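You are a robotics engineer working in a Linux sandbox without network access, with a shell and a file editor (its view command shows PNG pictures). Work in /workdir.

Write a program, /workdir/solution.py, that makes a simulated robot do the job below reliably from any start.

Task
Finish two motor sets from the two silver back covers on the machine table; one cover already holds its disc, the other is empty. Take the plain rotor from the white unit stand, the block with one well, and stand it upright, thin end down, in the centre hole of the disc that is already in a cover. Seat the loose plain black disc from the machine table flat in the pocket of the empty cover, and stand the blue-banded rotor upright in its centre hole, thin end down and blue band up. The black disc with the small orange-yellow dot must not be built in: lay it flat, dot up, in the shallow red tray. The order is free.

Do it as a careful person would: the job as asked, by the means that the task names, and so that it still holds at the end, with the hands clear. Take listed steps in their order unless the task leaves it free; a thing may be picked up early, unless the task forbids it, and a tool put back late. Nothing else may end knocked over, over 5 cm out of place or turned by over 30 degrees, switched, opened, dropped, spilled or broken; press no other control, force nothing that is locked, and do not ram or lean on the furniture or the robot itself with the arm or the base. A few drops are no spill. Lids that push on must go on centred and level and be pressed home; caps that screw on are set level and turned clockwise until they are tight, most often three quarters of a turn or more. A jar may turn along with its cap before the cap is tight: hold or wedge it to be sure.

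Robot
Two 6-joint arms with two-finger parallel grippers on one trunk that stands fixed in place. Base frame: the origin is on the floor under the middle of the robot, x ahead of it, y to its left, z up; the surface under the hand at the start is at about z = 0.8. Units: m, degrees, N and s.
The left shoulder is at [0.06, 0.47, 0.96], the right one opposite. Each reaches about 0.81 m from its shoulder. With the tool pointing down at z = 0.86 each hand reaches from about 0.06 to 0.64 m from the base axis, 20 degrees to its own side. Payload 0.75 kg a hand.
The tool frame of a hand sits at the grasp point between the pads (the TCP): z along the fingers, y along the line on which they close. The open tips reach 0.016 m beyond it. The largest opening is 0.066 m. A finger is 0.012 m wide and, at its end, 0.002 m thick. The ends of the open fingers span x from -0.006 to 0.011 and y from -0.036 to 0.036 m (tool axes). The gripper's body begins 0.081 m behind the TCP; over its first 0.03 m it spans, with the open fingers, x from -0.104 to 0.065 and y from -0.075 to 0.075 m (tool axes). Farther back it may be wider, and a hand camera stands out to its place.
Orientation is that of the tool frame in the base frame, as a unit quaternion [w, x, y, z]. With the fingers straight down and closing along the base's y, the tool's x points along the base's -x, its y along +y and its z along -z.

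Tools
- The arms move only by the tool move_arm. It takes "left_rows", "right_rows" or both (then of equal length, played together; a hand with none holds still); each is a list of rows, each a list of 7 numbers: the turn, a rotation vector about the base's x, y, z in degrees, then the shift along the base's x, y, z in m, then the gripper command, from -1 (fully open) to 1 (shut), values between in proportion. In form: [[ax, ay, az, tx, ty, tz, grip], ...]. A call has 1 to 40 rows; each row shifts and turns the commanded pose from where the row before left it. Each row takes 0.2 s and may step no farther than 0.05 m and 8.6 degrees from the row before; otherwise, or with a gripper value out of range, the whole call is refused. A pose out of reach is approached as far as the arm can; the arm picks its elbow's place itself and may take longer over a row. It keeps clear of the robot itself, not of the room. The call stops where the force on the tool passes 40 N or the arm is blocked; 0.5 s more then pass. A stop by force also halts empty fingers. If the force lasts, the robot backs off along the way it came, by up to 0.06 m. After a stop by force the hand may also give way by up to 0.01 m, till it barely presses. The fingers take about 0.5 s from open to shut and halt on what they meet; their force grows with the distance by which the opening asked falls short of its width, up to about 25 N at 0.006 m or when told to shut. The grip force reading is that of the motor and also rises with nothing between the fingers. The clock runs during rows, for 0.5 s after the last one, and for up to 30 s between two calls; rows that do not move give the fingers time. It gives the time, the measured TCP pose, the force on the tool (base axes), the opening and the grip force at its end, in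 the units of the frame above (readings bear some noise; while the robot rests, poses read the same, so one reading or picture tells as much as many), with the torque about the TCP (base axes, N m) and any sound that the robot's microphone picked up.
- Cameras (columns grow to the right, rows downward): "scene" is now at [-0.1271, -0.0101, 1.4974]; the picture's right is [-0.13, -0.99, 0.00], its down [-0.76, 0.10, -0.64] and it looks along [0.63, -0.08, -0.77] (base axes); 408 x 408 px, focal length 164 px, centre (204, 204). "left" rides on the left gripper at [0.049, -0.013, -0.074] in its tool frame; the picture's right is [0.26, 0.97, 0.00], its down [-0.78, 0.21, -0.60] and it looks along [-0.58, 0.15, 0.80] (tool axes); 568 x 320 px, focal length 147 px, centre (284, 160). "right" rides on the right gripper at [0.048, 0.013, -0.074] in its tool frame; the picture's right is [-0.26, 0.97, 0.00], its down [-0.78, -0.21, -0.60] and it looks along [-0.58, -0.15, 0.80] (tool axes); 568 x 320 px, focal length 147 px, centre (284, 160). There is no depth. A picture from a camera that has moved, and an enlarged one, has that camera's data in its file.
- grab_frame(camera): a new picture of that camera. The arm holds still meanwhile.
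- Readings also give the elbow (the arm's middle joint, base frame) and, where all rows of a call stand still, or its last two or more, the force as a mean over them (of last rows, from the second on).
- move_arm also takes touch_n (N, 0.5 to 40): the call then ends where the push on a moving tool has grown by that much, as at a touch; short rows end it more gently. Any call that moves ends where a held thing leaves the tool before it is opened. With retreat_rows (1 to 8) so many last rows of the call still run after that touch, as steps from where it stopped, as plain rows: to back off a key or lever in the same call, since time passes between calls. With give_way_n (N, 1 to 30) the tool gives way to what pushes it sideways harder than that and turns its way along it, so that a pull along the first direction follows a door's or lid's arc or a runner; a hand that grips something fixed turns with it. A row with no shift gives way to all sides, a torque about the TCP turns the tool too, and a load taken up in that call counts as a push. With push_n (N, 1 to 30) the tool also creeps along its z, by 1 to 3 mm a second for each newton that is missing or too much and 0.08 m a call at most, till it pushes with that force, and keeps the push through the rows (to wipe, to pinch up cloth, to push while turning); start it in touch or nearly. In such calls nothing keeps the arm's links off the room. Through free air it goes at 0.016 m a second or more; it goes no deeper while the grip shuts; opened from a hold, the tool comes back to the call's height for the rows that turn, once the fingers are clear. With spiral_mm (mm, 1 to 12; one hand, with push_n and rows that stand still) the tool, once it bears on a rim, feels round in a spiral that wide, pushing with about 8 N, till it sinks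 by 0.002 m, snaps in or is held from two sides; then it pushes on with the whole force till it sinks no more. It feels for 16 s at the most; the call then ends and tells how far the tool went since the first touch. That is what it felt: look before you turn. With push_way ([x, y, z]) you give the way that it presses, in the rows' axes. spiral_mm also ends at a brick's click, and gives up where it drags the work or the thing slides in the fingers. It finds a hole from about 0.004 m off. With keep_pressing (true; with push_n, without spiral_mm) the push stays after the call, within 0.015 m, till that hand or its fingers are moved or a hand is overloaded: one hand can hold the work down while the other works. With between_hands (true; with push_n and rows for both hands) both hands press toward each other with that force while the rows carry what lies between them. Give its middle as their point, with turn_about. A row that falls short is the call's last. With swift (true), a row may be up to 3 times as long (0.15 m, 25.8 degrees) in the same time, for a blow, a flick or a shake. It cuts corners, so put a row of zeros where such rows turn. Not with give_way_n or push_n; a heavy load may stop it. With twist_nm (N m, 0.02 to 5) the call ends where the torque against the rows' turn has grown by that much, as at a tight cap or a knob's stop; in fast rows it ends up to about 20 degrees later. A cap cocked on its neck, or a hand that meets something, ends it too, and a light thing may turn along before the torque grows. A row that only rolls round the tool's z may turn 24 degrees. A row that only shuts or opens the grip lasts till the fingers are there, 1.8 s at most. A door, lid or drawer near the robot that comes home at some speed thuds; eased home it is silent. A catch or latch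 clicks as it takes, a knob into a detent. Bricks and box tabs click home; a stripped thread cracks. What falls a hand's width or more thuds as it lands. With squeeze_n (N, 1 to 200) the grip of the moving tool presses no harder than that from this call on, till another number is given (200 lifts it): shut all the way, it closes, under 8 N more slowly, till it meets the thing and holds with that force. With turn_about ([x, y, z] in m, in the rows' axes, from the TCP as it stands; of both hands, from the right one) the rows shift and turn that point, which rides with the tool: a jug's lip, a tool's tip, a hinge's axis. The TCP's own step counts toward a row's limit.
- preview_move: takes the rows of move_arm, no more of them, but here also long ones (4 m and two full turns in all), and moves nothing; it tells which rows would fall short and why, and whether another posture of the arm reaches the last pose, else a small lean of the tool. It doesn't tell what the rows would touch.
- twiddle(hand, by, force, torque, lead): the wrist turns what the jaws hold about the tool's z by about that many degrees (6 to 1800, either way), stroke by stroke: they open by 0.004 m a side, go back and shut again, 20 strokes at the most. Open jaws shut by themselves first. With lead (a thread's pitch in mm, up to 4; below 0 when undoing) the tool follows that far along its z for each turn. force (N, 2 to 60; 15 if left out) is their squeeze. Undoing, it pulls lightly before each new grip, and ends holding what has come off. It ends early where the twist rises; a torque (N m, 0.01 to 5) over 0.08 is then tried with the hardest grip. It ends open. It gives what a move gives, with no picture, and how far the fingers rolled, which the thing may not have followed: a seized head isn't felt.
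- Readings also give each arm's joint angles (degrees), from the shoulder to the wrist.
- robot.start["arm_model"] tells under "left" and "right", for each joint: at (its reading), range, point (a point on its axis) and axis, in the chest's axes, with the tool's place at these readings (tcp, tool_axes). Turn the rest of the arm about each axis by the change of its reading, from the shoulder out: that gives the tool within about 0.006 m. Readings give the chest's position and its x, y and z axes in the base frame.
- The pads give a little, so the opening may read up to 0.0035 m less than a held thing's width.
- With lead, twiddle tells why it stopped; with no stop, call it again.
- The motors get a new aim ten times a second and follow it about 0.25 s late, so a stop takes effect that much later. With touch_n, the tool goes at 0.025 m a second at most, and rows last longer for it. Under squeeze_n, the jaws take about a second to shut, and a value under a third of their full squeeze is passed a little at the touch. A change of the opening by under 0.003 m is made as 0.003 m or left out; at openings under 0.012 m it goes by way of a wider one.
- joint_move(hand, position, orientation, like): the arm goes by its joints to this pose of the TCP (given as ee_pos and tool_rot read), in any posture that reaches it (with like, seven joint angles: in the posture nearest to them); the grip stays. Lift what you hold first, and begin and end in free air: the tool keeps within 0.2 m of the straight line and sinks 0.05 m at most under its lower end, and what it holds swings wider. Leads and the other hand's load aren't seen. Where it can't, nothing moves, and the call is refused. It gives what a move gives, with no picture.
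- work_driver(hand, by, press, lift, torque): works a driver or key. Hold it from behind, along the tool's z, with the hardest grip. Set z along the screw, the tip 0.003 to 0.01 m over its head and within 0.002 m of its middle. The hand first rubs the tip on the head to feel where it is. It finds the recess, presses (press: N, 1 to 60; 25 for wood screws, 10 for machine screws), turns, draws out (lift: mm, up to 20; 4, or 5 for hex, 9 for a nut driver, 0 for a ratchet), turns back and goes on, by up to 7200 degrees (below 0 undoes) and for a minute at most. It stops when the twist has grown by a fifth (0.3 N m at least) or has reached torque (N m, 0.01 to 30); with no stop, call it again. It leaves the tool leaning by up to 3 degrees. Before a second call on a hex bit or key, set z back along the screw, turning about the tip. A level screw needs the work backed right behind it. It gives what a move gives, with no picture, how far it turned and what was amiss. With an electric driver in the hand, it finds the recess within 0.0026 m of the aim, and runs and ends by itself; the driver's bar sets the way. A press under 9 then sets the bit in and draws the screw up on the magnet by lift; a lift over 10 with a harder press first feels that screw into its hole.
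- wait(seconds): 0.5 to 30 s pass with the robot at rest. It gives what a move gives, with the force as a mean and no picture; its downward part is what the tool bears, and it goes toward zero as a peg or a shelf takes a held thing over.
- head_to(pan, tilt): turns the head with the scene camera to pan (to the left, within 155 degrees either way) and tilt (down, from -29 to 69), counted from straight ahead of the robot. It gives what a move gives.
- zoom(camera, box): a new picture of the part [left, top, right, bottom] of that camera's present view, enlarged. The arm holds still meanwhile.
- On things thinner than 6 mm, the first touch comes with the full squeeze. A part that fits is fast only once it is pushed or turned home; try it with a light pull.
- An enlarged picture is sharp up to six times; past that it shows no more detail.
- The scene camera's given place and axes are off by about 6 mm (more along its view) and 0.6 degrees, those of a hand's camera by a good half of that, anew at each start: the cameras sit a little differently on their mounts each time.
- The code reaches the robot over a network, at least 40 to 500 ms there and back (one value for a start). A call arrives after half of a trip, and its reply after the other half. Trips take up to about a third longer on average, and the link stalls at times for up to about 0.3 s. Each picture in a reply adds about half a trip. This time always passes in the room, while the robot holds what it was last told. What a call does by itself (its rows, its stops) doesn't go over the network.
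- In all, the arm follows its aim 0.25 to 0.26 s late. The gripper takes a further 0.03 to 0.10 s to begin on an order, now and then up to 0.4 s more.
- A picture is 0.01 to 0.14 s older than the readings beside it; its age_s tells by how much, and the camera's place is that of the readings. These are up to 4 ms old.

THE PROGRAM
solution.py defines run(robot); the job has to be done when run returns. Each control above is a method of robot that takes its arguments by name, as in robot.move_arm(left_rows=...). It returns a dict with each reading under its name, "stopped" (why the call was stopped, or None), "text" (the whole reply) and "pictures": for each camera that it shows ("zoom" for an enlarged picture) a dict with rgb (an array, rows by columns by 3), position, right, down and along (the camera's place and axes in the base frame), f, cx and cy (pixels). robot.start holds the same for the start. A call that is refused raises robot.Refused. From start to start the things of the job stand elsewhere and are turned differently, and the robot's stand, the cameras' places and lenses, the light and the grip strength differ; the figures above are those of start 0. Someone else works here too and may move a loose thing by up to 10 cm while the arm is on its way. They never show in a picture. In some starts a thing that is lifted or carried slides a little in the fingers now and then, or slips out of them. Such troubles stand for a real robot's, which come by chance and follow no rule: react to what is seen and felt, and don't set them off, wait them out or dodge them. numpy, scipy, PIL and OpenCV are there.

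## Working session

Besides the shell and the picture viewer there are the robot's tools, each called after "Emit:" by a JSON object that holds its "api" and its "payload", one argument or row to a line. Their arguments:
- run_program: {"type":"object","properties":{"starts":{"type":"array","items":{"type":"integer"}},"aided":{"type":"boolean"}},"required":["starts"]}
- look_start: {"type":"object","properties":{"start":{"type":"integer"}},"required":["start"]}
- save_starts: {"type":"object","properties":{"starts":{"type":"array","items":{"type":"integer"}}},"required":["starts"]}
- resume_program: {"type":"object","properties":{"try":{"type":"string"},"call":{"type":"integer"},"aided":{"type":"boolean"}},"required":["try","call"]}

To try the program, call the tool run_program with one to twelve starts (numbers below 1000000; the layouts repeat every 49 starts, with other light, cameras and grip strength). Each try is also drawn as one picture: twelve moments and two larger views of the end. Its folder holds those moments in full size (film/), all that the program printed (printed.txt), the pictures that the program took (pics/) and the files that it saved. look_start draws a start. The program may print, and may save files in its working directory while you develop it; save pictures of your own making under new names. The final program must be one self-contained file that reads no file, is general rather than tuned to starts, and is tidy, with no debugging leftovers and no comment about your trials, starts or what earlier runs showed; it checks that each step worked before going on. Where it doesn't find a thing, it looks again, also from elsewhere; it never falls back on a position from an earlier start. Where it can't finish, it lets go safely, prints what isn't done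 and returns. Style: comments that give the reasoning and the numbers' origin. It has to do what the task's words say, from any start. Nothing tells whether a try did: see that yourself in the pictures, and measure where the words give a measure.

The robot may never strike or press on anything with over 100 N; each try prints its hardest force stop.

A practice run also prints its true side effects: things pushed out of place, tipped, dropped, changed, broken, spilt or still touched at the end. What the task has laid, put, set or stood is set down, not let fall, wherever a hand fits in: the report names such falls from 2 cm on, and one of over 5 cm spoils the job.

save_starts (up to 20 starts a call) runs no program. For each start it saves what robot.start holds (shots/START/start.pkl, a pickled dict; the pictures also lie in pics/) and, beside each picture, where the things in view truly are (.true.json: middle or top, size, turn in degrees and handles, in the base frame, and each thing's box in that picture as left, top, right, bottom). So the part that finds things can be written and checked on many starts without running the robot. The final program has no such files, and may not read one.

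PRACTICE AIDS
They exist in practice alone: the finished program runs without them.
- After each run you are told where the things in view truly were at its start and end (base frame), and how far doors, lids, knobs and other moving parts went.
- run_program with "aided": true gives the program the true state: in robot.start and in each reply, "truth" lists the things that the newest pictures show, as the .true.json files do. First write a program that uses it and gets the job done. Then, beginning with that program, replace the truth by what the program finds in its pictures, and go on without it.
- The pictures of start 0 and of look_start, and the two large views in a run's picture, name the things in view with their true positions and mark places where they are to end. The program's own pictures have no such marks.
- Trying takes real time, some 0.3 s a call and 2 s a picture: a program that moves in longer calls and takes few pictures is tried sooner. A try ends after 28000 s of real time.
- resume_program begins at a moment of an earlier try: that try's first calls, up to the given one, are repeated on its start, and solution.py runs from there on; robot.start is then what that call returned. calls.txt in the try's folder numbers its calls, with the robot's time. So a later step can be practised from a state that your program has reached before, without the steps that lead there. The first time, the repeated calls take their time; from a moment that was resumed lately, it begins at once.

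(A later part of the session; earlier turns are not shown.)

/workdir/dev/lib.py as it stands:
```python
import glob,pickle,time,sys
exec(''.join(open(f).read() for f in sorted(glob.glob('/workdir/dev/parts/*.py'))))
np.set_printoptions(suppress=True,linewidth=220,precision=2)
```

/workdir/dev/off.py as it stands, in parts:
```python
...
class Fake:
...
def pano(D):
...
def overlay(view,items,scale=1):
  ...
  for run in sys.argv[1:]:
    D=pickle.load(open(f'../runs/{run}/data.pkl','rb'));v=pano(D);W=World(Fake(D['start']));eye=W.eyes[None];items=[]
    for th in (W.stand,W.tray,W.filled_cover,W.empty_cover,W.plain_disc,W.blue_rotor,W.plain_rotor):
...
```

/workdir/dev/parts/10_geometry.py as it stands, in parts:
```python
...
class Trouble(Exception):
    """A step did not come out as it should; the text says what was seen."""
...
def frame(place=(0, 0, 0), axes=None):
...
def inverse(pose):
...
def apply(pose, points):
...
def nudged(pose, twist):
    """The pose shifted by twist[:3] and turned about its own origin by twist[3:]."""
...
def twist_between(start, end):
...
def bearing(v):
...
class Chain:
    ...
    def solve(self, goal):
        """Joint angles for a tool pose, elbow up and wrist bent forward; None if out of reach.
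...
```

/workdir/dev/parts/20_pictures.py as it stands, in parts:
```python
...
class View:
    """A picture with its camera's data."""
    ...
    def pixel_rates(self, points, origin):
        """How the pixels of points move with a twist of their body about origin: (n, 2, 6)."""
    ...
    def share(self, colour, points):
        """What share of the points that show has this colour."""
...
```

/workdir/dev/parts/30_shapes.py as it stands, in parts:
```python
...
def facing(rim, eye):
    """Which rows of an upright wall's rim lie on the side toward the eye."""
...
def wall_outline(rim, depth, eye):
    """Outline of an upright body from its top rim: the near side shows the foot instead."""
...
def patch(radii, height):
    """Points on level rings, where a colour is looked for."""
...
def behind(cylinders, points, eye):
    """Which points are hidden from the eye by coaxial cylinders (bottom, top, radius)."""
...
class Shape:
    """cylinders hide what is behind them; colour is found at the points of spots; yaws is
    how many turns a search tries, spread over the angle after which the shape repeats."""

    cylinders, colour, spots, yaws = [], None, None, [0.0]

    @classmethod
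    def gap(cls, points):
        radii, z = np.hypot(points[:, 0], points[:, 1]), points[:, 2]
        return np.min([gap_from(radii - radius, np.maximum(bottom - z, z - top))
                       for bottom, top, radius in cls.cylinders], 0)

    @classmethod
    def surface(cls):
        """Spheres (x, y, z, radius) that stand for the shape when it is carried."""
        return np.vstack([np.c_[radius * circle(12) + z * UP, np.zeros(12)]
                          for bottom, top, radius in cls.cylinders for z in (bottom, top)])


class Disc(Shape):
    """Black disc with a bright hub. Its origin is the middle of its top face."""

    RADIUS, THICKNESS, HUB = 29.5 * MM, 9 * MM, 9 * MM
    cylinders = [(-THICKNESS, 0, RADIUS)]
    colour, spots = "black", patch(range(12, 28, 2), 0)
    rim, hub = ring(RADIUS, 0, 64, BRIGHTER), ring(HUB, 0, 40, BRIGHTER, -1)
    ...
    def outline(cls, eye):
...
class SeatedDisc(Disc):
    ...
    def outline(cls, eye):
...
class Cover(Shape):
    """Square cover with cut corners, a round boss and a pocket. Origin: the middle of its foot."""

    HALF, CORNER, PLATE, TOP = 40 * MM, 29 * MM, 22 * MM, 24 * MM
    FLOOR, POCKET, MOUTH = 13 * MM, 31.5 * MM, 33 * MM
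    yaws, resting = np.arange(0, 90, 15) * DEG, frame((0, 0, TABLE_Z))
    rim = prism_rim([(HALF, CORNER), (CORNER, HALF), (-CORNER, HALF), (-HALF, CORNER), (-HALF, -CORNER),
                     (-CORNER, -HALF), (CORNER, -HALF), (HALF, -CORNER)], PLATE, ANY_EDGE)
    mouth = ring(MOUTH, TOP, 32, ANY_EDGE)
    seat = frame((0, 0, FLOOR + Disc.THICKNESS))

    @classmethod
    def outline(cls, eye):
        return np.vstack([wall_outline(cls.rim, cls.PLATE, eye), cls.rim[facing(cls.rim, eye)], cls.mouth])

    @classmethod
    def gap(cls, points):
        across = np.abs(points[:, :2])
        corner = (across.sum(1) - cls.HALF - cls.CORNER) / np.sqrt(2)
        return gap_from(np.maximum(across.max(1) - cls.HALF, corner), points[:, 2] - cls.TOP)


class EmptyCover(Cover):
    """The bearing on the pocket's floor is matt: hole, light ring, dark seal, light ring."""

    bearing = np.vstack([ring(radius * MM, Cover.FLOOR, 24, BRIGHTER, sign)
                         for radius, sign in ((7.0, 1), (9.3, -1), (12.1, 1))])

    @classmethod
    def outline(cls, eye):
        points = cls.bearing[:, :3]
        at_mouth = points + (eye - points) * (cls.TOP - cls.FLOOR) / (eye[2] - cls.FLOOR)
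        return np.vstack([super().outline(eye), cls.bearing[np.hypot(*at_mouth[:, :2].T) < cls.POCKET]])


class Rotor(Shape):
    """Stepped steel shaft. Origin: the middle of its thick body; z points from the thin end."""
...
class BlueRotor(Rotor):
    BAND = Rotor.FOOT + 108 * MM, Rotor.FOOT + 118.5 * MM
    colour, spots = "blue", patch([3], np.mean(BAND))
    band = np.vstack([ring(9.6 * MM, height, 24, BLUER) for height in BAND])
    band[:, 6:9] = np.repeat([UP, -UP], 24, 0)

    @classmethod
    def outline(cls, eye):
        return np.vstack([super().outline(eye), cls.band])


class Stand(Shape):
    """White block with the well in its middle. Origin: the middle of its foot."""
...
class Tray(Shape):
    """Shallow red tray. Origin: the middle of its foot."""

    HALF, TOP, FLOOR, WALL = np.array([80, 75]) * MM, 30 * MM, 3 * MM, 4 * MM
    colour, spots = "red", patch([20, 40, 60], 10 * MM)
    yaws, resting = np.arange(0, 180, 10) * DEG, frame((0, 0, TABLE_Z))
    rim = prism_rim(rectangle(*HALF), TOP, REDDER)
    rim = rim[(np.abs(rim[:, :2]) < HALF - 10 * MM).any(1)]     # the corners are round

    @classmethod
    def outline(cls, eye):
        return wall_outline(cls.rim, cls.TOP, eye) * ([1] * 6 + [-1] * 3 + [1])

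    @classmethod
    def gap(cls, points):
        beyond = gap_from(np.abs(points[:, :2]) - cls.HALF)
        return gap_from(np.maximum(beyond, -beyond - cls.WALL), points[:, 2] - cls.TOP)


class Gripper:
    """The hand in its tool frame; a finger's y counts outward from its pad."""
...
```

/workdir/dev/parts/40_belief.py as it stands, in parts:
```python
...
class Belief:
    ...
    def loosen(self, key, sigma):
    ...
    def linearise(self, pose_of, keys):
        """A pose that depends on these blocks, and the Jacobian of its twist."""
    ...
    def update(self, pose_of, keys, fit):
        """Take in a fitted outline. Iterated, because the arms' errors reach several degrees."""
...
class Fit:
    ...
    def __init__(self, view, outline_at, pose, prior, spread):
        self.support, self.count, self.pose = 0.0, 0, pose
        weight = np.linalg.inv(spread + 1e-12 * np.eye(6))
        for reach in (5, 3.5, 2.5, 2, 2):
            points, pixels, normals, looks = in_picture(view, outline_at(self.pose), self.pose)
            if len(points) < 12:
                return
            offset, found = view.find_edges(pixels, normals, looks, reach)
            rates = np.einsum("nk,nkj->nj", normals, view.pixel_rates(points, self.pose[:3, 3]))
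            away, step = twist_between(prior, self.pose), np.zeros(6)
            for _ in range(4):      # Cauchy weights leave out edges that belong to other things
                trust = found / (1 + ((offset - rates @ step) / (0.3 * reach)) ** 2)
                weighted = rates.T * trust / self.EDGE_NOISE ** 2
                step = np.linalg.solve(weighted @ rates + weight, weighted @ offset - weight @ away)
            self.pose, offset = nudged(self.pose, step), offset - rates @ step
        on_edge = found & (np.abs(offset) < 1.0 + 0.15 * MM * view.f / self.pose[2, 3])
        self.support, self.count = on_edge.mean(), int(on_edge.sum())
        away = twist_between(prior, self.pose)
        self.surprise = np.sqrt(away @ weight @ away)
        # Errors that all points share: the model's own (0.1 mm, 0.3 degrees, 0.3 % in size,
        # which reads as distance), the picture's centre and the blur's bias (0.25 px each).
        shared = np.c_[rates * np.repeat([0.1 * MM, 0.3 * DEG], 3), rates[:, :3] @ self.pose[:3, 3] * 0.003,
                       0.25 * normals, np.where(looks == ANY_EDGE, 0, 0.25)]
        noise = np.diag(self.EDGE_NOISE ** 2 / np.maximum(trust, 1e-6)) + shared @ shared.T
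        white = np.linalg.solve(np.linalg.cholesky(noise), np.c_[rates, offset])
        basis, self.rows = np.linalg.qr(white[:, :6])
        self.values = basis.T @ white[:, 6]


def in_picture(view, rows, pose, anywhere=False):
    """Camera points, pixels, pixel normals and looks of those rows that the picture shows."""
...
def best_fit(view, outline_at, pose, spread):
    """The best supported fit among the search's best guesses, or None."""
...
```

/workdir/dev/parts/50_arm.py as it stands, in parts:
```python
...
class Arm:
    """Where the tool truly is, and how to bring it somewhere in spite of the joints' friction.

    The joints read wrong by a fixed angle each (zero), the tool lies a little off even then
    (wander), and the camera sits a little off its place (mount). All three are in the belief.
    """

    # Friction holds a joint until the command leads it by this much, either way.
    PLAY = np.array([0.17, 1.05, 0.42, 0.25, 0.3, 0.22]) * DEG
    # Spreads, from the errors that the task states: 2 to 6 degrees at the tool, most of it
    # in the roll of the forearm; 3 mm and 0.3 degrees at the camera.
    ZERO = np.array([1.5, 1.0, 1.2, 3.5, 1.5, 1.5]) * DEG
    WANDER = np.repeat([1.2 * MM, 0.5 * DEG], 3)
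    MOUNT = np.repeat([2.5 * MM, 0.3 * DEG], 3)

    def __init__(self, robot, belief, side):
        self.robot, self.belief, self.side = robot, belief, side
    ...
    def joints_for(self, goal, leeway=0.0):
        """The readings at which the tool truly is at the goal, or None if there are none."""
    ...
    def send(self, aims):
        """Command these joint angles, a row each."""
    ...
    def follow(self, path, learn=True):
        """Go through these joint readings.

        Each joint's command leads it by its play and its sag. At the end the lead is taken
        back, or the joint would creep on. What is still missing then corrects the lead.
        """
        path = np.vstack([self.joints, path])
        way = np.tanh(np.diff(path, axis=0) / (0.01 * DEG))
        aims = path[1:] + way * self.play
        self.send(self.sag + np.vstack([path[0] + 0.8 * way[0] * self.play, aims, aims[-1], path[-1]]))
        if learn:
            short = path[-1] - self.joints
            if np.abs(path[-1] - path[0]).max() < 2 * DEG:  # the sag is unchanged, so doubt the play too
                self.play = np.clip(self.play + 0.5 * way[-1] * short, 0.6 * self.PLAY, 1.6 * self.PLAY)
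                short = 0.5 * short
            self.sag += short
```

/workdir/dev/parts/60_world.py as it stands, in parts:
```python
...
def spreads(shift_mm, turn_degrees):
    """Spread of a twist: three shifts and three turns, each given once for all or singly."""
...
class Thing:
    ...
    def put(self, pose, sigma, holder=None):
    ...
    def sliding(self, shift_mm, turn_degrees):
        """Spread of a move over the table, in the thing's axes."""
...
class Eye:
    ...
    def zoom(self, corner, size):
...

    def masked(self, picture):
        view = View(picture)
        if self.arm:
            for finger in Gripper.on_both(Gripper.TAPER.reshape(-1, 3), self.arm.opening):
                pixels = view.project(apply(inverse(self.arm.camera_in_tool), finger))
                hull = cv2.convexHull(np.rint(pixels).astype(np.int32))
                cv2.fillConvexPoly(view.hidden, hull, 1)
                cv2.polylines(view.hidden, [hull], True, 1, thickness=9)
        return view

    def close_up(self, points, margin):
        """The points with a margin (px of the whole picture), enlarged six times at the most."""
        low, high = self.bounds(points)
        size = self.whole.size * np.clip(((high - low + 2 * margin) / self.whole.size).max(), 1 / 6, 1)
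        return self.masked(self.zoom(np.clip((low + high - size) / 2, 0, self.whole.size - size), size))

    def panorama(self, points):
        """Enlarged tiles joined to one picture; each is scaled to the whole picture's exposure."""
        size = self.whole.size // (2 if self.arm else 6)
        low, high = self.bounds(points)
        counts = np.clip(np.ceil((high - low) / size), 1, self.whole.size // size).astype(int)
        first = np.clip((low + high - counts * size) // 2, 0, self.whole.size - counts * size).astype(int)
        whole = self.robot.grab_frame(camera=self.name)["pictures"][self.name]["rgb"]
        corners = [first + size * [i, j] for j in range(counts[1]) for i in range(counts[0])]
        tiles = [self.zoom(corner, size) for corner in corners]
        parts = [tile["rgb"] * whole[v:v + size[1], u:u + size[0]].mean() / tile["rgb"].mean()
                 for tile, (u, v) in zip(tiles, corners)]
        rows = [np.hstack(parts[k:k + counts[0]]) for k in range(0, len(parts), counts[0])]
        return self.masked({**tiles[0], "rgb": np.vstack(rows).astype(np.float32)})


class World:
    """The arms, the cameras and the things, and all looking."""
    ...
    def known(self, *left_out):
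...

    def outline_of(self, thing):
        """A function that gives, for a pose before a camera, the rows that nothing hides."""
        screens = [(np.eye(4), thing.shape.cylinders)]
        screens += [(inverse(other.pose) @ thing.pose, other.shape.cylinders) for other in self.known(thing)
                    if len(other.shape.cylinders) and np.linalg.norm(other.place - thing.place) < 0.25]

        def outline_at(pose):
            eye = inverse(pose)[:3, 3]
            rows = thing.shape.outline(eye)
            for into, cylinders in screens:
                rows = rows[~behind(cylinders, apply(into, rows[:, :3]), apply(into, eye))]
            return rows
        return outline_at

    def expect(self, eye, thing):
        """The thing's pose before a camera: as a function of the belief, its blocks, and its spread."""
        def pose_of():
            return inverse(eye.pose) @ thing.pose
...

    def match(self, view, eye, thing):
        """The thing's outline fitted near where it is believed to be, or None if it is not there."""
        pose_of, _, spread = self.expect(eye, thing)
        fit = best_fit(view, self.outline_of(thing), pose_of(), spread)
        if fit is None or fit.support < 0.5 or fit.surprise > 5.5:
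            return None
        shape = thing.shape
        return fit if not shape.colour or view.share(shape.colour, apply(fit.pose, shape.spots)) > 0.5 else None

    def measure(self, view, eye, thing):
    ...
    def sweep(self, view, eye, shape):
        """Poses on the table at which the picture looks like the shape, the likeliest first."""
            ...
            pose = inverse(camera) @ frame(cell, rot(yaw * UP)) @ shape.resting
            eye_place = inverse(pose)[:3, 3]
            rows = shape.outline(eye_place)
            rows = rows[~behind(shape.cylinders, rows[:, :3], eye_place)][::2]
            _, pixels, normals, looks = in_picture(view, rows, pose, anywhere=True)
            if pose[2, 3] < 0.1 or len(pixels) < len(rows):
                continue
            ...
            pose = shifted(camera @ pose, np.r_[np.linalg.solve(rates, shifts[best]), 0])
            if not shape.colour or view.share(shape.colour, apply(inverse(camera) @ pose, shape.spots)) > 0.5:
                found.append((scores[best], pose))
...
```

View /tmp/a.png

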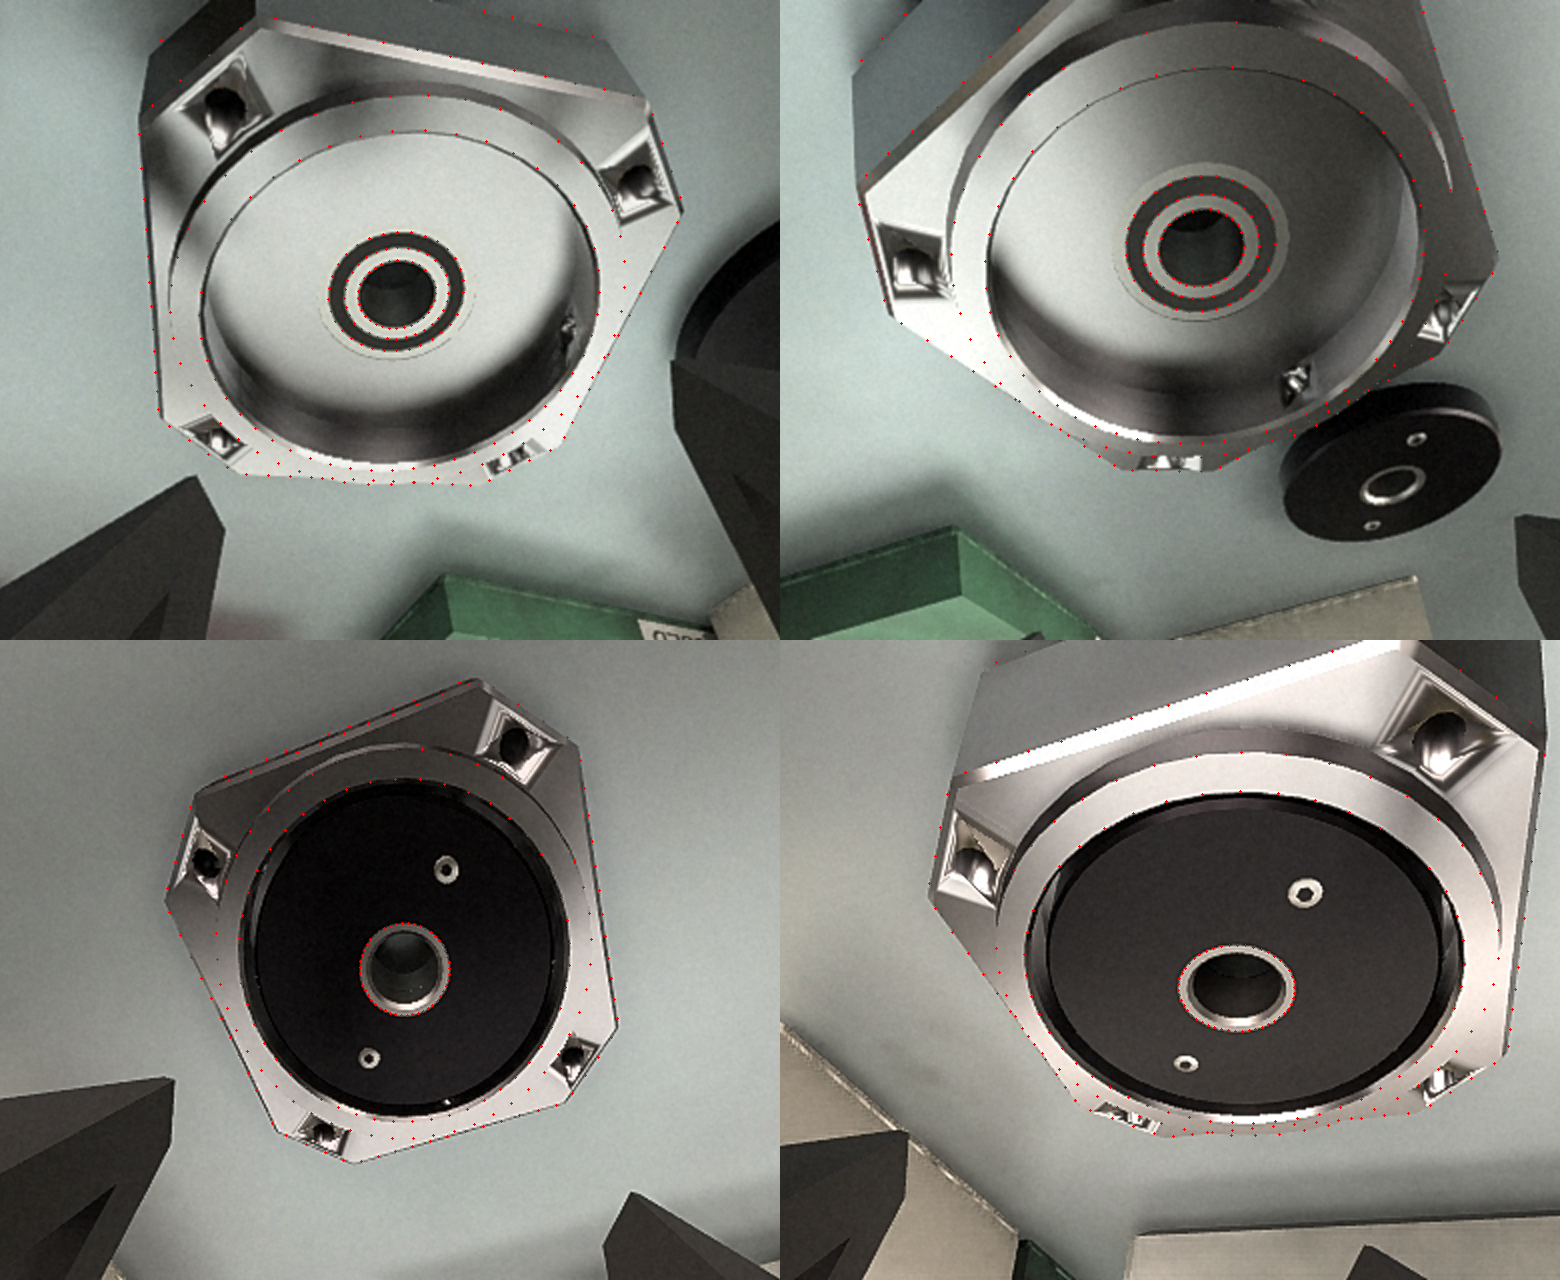

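```bash
cd /workdir/dev; python3 - <<'E'
s=open('parts/30_shapes.py').read()
s=s.replace("40 * MM, 29 * MM, 22 * MM, 24 * MM","40 * MM, 26.1 * MM, 20 * MM, 24 * MM").replace("13 * MM, 31.5 * MM, 33 * MM","13 * MM, 31.5 * MM, 32.7 * MM")
s=s.replace("((7.0, 1), (9.3, -1), (12.1, 1))","((6.8, 1), (9.2, -1), (11.9, 1))")
s=s.replace("return np.vstack([wall_outline(cls.rim, cls.PLATE, eye), cls.rim[facing(cls.rim, eye)], cls.mouth])","return np.vstack([wall_outline(cls.rim, cls.PLATE, eye), cls.mouth])")
s=s.replace("np.array([80, 75]) * MM, 30 * MM","np.array([78, 73]) * MM, 30 * MM")
open('parts/30_shapes.py','w').write(s)
s=open('parts/40_belief.py').read()
s=s.replace("0.25 * normals, np.where(looks == ANY_EDGE, 0, 0.25)]","0.25 * normals, np.full(len(normals), 0.25)]")
open('parts/40_belief.py','w').write(s)

s=open('parts/50_arm.py').read()
s=s.replace("PLAY = np.array([0.17, 1.05, 0.42, 0.25, 0.3, 0.22]) * DEG","""PLAY = np.array([0.13, 1.05, 0.36, 0.22, 0.24, 0.2]) * DEG
    # A joint that is moved at all sticks again about this far from where it should.
    SCATTER = np.array([0.06, 0.11, 0.12, 0.2, 0.2, 0.18]) * DEG""")
a=s.index("        if learn:")
s=s[:a]+'''        if learn:
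            short = (path[-1] - self.joints) * np.abs(way[-1])
            if np.abs(path[-1] - path[0]).max() < 2 * DEG:  # the sag is unchanged, so doubt the play too
                self.play = np.clip(self.play + 0.25 * way[-1] * short, 0.7 * self.PLAY, 1.4 * self.PLAY)
                short = 0.4 * short
            self.sag += short

    def line(self, goal, step=10 * MM, learn=True):
        """Straight to a tool pose."""
        start = self.tool
        twist = twist_between(start, goal)
        count = int(max(np.linalg.norm(twist[:3]) / step, np.linalg.norm(twist[3:]) / (3 * DEG))) + 1
        path = [self.joints_for(nudged(start, twist * (k + 1) / count), 10 * DEG) for k in range(count)]
        if any(joints is None for joints in path):
            raise Trouble(f"the {self.side} arm does not reach")
        self.follow(path, learn)

    def miss(self, goal, point):
        """What the tool lacks of a pose, as the shift of a point in it and a turn; its Jacobian."""
        tool, jacobian = self.tool, self.chain.jacobian(self.joints + self.belief[self.keys[0]])[1]
        jacobian[:3] += np.cross(jacobian[3:].T, tool[:3, :3] @ point).T
        return twist_between(tool @ frame(point), goal @ frame(point)), jacobian

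    def edge_toward(self, goal, point, tolerance, learn=True):
        """A small move, by those joints whose help is worth more than their scatter."""
        error, jacobian = self.miss(goal, point)
        error, rates, options = error / tolerance, jacobian / tolerance[:, None], []
        for chosen in list(itertools.product((0, 1), repeat=6))[1:]:
            used = rates * chosen
            step = np.linalg.solve(used.T @ used + np.eye(6) / (3 * DEG) ** 2, used.T @ error)
            options.append((((error - used @ step) ** 2).sum() + ((used * self.SCATTER) ** 2).sum(), step))
        self.follow([self.joints + min(options, key=lambda option: option[0])[1]], learn)

    def settle(self, goal, point, tolerance, tries=6):
        """Correct until a point of the tool is within the tolerance of its goal; whether it is."""
        for count in range(tries + 1):
            error = self.miss(goal, point)[0] / tolerance
            if max(np.hypot(*error[:2]), np.abs(error[2:]).max()) < 1:
                return True
            if count < tries:
                self.edge_toward(goal, point, tolerance)
        return False

    def set_jaws(self, opening):
        """Open to a width, or shut with 0. The command is linear from 66 mm to nothing."""
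        self.grip = float(np.clip(1 - opening / (33 * MM), -1, 1))
        self.send([self.joints + self.sag] * 4)


'''
open('parts/50_arm.py','w').write(s)

s=open('parts/60_world.py').read()
s=s.rstrip()+'''

    def look(self, arm, thing):
        """Measure a thing with a hand's camera. True if it is there, None if it is out of view."""
        eye = self.eyes[arm]
        pose_of, _, spread = self.expect(eye, thing)
        pose = pose_of()
        points = in_picture(eye.masked(eye.whole), self.outline_of(thing)(pose), pose)[0]
        if len(points) < 24:
            return None
        rates = eye.whole.pixel_rates(points, pose[:3, 3])
        margin = 3 + 3 * np.sqrt(np.einsum("nki,ij,nkj->nk", rates, spread, rates).max())
        return bool(self.measure(eye.close_up(apply(eye.pose, points), margin), eye, thing))

    def confirm(self, arm, thing):
        """Look at a thing that may have shifted; a wider second look comes before giving it up."""
        for doubt in (1, 5):
            if thing.holder:    # the pads fix it across the jaws; it can slide and swing between them
                self.belief.loosen(thing.name, doubt * spreads((1.5, 0.15, 1.5), (0.5, 2.5, 0)))
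            else:
                self.belief.loosen(thing.name, doubt * thing.sliding(1.5, 1.5))
            if self.look(arm, thing):
                return
        raise Trouble(f"the {self.eyes[arm].name} camera does not show the {thing.name} where it should be")

    def look_round(self, arm, count, *left_out):
        """Measure the things nearest to a hand. They are its landmarks and its obstacles."""
        near = sorted((thing for thing in self.known(*left_out) if not thing.holder and thing is not self.tray),
                      key=lambda thing: np.linalg.norm(thing.place - arm.tool[:3, 3]))
        for thing in near:
            if count and self.look(arm, thing):
                count -= 1

    def measure_fingers(self, arm):
        """Find the camera's true place on the hand from where it sees the fingertips."""
        def pose_of():
            return inverse(arm.camera_in_tool)
        rows, eye, keys = Gripper.outline(arm.opening), self.eyes[arm], arm.keys[2:]
        view = eye.close_up(apply(arm.tool, rows[:, :3]), 10)
        view.hidden[:] = 0
        pose, jacobian = self.belief.linearise(pose_of, keys)
        fit = best_fit(view, lambda _: rows, pose, jacobian @ self.belief.cov @ jacobian.T)
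        if fit and fit.support > 0.8:
            self.belief.update(pose_of, keys, fit)
            return True
        return False

    def is_itself(self, view, thing, pose):
        """Tell look-alikes apart by the dot, the band, and the disc in the cover."""
        if thing in (self.plain_disc, self.dotted_disc):    # the dot is a fiftieth of the face
            return (view.share("yellow", apply(pose, Disc.spots)) > 0.006) == (thing is self.dotted_disc)
        if thing is self.plain_rotor:
            return view.share("blue", apply(pose, BlueRotor.spots)) < 0.2
        return thing is not self.filled_cover or view.share("black", apply(pose @ Cover.seat, Disc.spots)) > 0.35

    def whereabouts(self, view, eye, thing):
        """Groups of poses (with the shape that shows there) in which a missing thing may be."""
        covers = [cover for cover in (self.filled_cover, self.empty_cover) if cover.base is not None]
        if issubclass(thing.shape, Disc):
            yield [(cover.pose @ Cover.seat, SeatedDisc) for cover in covers
                   if (cover is self.filled_cover) == (thing is self.built_in_disc)]
            if thing is not self.built_in_disc:
                yield [(pose, Disc) for pose in self.sweep(view, eye, Disc)]
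            return
        if issubclass(thing.shape, Rotor):
            seats = [cover.pose @ frame(-Rotor.FOOT * UP) for cover in covers]
            seats += [self.stand.pose @ Stand.seat] if self.stand.base is not None else []
            yield [(pose, thing.shape) for pose in seats]
        yield [(pose, thing.shape) for pose in self.sweep(view, eye, thing.shape)]

    def find(self, view, eye, thing):
        """Search a picture for a thing whose place is not known."""
        def settle_at(pose, shape):
            thing.shape = shape
            thing.put(pose, np.zeros(6))
            self.belief.loosen(thing.name, thing.sliding(8, 6) + spreads(0.5, 0.2))

        family = next(kind for kind in (Disc, Cover, Rotor, Stand, Tray) if issubclass(thing.shape, kind))
        rivals = [other.place for other in self.known(thing) if issubclass(other.shape, family)]
        for group in self.whereabouts(view, eye, thing):
            found = []
            for pose, shape in group:
                settle_at(pose, shape)
                fit = self.match(view, eye, thing)
                if (fit and fit.support > 0.6 and self.is_itself(view, thing, fit.pose) and all(
                        np.linalg.norm((eye.pose @ fit.pose)[:3, 3] - place) > 0.035 for place in rivals)):
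                    found.append((fit.support - 0.01 * fit.surprise ** 2, pose, shape, fit))
            thing.base = None
            if found:
                _, pose, shape, fit = max(found, key=lambda entry: entry[0])
                settle_at(pose, shape)
                # The guess came from this same picture, so it must not count as knowledge.
                self.belief.loosen(thing.name, thing.sliding(100, 30))
                self.belief.update(*self.expect(eye, thing)[:2], fit)
                return

    def survey(self):
        """Check each thing at its last place from the head, and search for those that are not there."""
        eye = self.eyes[None]
        view = self.overview = eye.panorama(self.CELLS + TABLE_Z * UP)
        for thing in self.known():
            if not thing.holder:
                self.belief.loosen(thing.name, thing.sliding(2, 2))
                if not self.measure(view, eye, thing):
                    thing.base = None
        for thing in self.things:
            if thing.base is None:
                self.find(view, eye, thing)


'''
s=s.replace('''    def masked(self, picture):
        view = View(picture)
        if self.arm:
''','''    def masked(self, view):
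        view.hidden[:] = 0
        if self.arm:
''').replace("self.masked(self.zoom(np.clip((low + high - size) / 2, 0, self.whole.size - size), size))","self.masked(View(self.zoom(np.clip((low + high - size) / 2, 0, self.whole.size - size), size)))").replace('''self.masked({**tiles[0], "rgb": np.vstack(rows).astype(np.float32)})''','''self.masked(View({**tiles[0], "rgb": np.vstack(rows).astype(np.float32)}))''')
open('parts/60_world.py','w').write(s)
E
cat > t8.py <<'E'
from off import *
for run in sys.argv[1:]:
    D=pickle.load(open(f'../runs/{run}/data.pkl','rb'));v=pano(D);W=World(Fake(D['start']));eye=W.eyes[None];items=[]
    eye.panorama=lambda p:v
    t=time.time();W.survey();print(run,time.time()-t,W.belief['scene']/np.repeat([MM,DEG],3))
    for th in W.things:
        if th.base is None: print(th.name,'MISSING');continue
        f=W.match(v,eye,th)
        T=[x for x in D['truth'] if 'centre' in x];k=min(T,key=lambda x:np.linalg.norm(x['centre']-th.place))
        print('%-18s'%th.name,th.place*1e3,'%.0f'%(bearing(th.pose[:,0]+th.pose[:,2])/DEG),f and '%.2f %.1f'%(f.support,f.surprise),k['name'],(th.place-k['centre'])[:2]*1e3,k.get('yaw'))
        P=inverse(eye.pose)@th.pose;items.append((in_picture(v,W.outline_of(th)(P),P)[1],(255,0,255)))
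    cv2.imwrite('/tmp/a.png',overlay(v,items)[:,:,::-1])
E
python3 t8.py 009_start1 010_start2 010_start9
```

```text
009_start1 15.620840072631836 [ 0.01  0.21  0.56 -0.   -0.15  0.1 ]
stand              [482.41  14.71 799.92] 0 0.99 1.3 rotor [ 5.41 -0.29] -90.0
tray               [ 748.14 -262.58  800.03] 2 1.00 0.9 blue banded rotor [293.14  39.42] -90.0
filled cover       [419.32 179.29 799.93] -1 0.78 1.1 back cover [ 4.32 -0.71] -90.0
empty cover        [ 465.54 -100.16  799.98] -3 0.83 0.4 rotor [ -11.46 -115.16] -90.0
built-in disc      [419.17 179.36 821.98] -1 0.66 0.5 inertia disc [ 4.17 -0.64] -90.0
plain disc         [ 312.62 -147.47  809.09] 0 1.00 0.2 inertia disc [ 4.62 -0.47] 114.0
dotted disc        [327.23  52.16 809.1 ] 0 1.00 0.1 test disc [ 4.23 -0.84] 171.0
plain rotor        [481.68  14.52 898.84] 1 0.87 0.9 rotor [ 4.68 -0.48] -90.0
blue-banded rotor MISSING
010_start2 13.575651407241821 [-0.01  3.81 11.97  0.13  0.07 -0.06]
stand              [531.56  11.29 800.02] -0 0.78 0.6 rotor [ 4.56 -3.71] -90.0
tray               [ 765.1  -343.84  800.06] -3 0.97 1.0 blue banded rotor [260.1  -40.84] -90.0
filled cover       [469.21 176.32 799.97] 1 0.85 0.7 back cover [ 4.21 -3.68] -90.0
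empty cover        [ 496.09 -159.55  799.92] 47 0.84 1.0 back cover [ 3.09 -3.55] -43.0
built-in disc      [468.98 176.4  822.02] 1 0.66 0.6 inertia disc [ 3.98 -3.6 ] -90.0
plain disc         [ 363.61 -127.31  809.04] -0 1.00 0.7 inertia disc [ 2.61 -3.31] -177.0
dotted disc        [389.23  73.32 809.07] 0 1.00 0.5 test disc [ 3.23 -3.68] -63.0
plain rotor        [530.11  11.09 898.95] 0 0.86 0.8 rotor [ 3.11 -3.91] -90.0
blue-banded rotor MISSING
010_start9 18.86850881576538 [ 0.05  4.99 20.42 -0.21 -0.35  0.25]
stand              [471.78  82.48 799.93] 1 0.86 1.5 rotor [-5.22 17.48] -90.0
tray               [ 732.1  -202.73  800.04] 103 0.99 1.2 blue banded rotor [277.1   50.27] -90.0
filled cover       [406.02 245.48 799.93] 1 0.89 1.1 back cover [-8.98 15.48] -90.0
empty cover        [439.06 -79.66 799.99] 12 0.89 0.4 blue banded rotor [-15.94 173.34] -90.0
built-in disc      [405.51 245.63 821.99] 1 0.66 0.5 inertia disc [-9.49 15.63] -90.0
plain disc         [ 307.15 -185.34  809.08] -0 1.00 0.6 inertia disc [-0.85 13.66] 55.0
dotted disc        [326.97  73.97 809.1 ] 0 1.00 0.6 test disc [-6.03 13.97] 46.0
plain rotor        [471.06  82.05 898.89] 1 0.85 0.7 rotor [-5.94 17.05] -90.0
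blue-banded rotor MISSING
```

```bash
cd /workdir/dev; python3 - <<'E'
s=open('parts/30_shapes.py').read()
s=s.replace('patch([3], np.mean(BAND))','patch([9.6], np.mean(BAND) + MM)')
s=s.replace('''    @classmethod
    def gap(cls, points):
        radii, z''','''    @classmethod
    def bare(cls, rows, pose, screens=()):
        """The rows that a camera sees past the shape itself and past screens (pose, cylinders)."""
        eye = inverse(pose)[:3, 3]
        for into, cylinders in [(np.eye(4), cls.cylinders), *screens]:
            rows = rows[~behind(cylinders, apply(into, rows[:, :3]), apply(into, eye))]
        return rows

    @classmethod
    def edges(cls, pose, screens=()):
        return cls.bare(cls.outline(inverse(pose)[:3, 3]), pose, screens)

    @classmethod
    def has_colour(cls, view, pose, screens=()):
        return not cls.colour or view.share(cls.colour, apply(pose, cls.bare(cls.spots, pose, screens))) > 0.4

    @classmethod
    def gap(cls, points):
        radii, z''',1)
open('parts/30_shapes.py','w').write(s)
s=open('parts/60_world.py').read()
a=s.index("    def outline_of(");b=s.index("    def expect(")
s=s[:a]+'''    def screens(self, thing):
        """The neighbours that may hide part of a thing."""
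        return [(inverse(other.pose) @ thing.pose, other.shape.cylinders) for other in self.known(thing)
                if len(other.shape.cylinders) and np.linalg.norm(other.place - thing.place) < 0.25]

'''+s[b:]
s=s.replace('''        fit = best_fit(view, self.outline_of(thing), pose_of(), spread)
        if fit is None or fit.support < 0.5 or fit.surprise > 5.5:
            return None
        shape = thing.shape
        return fit if not shape.colour or view.share(shape.colour, apply(fit.pose, shape.spots)) > 0.5 else None
''','''        screens = self.screens(thing)
        fit = best_fit(view, lambda pose: thing.shape.edges(pose, screens), pose_of(), spread)
        if fit and fit.support > 0.5 and fit.surprise < 5.5 and thing.shape.has_colour(view, fit.pose, screens):
            return fit
        return None
''')
s=s.replace('''            eye_place = inverse(pose)[:3, 3]
            rows = shape.outline(eye_place)
            rows = rows[~behind(shape.cylinders, rows[:, :3], eye_place)][::2]
''','''            rows = shape.edges(pose)[::2]
''')
s=s.replace("if not shape.colour or view.share(shape.colour, apply(inverse(camera) @ pose, shape.spots)) > 0.5:","if shape.has_colour(view, inverse(camera) @ pose):")
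s=s.replace("self.outline_of(thing)(pose), pose)[0]","thing.shape.edges(pose, self.screens(thing)), pose)[0]")
s=s.replace('''return view.share("blue", apply(pose, BlueRotor.spots)) < 0.2''','''return not BlueRotor.has_colour(view, pose)''')
open('parts/60_world.py','w').write(s)
E
sed -i 's/W.outline_of(th)(P)/th.shape.edges(P,W.screens(th))/' t8.py
python3 t8.py 010_start2 010_start9  009_start1| grep -v -e disc -e cover -e stand
```

```text
010_start2 15.03232192993164 [-0.01  3.81 11.97  0.13  0.07 -0.06]
tray               [ 765.1  -343.84  800.06] -3 0.97 1.0 blue banded rotor [260.1  -40.84] -90.0
plain rotor        [530.11  11.09 898.95] 0 0.86 0.8 rotor [ 3.11 -3.91] -90.0
blue-banded rotor MISSING
010_start9 18.6717267036438 [ 0.03  4.98 20.28 -0.19 -0.33  0.24]
tray               [ 732.9  -203.12  800.06] 103 0.99 1.3 blue banded rotor [277.9   49.88] -90.0
plain rotor        [471.49  81.89 898.89] 1 0.84 0.6 rotor [-5.51 16.89] -90.0
blue-banded rotor  [ 442.09 -236.16  819.94] 1 0.64 0.7 blue banded rotor [-12.91  16.84] -90.0
009_start1 15.668301343917847 [-0.02 -0.   -0.31 -0.03 -0.1   0.07]
tray               [ 748.1  -263.22  800.04] 2 1.00 1.0 blue banded rotor [293.1   38.78] -90.0
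plain rotor        [481.49  14.17 898.86] 1 0.88 0.7 rotor [ 4.49 -0.83] -90.0
blue-banded rotor  [ 446.06 -302.88  819.93] 0 0.71 0.9 blue banded rotor [-8.94 -0.88] -90.0
```

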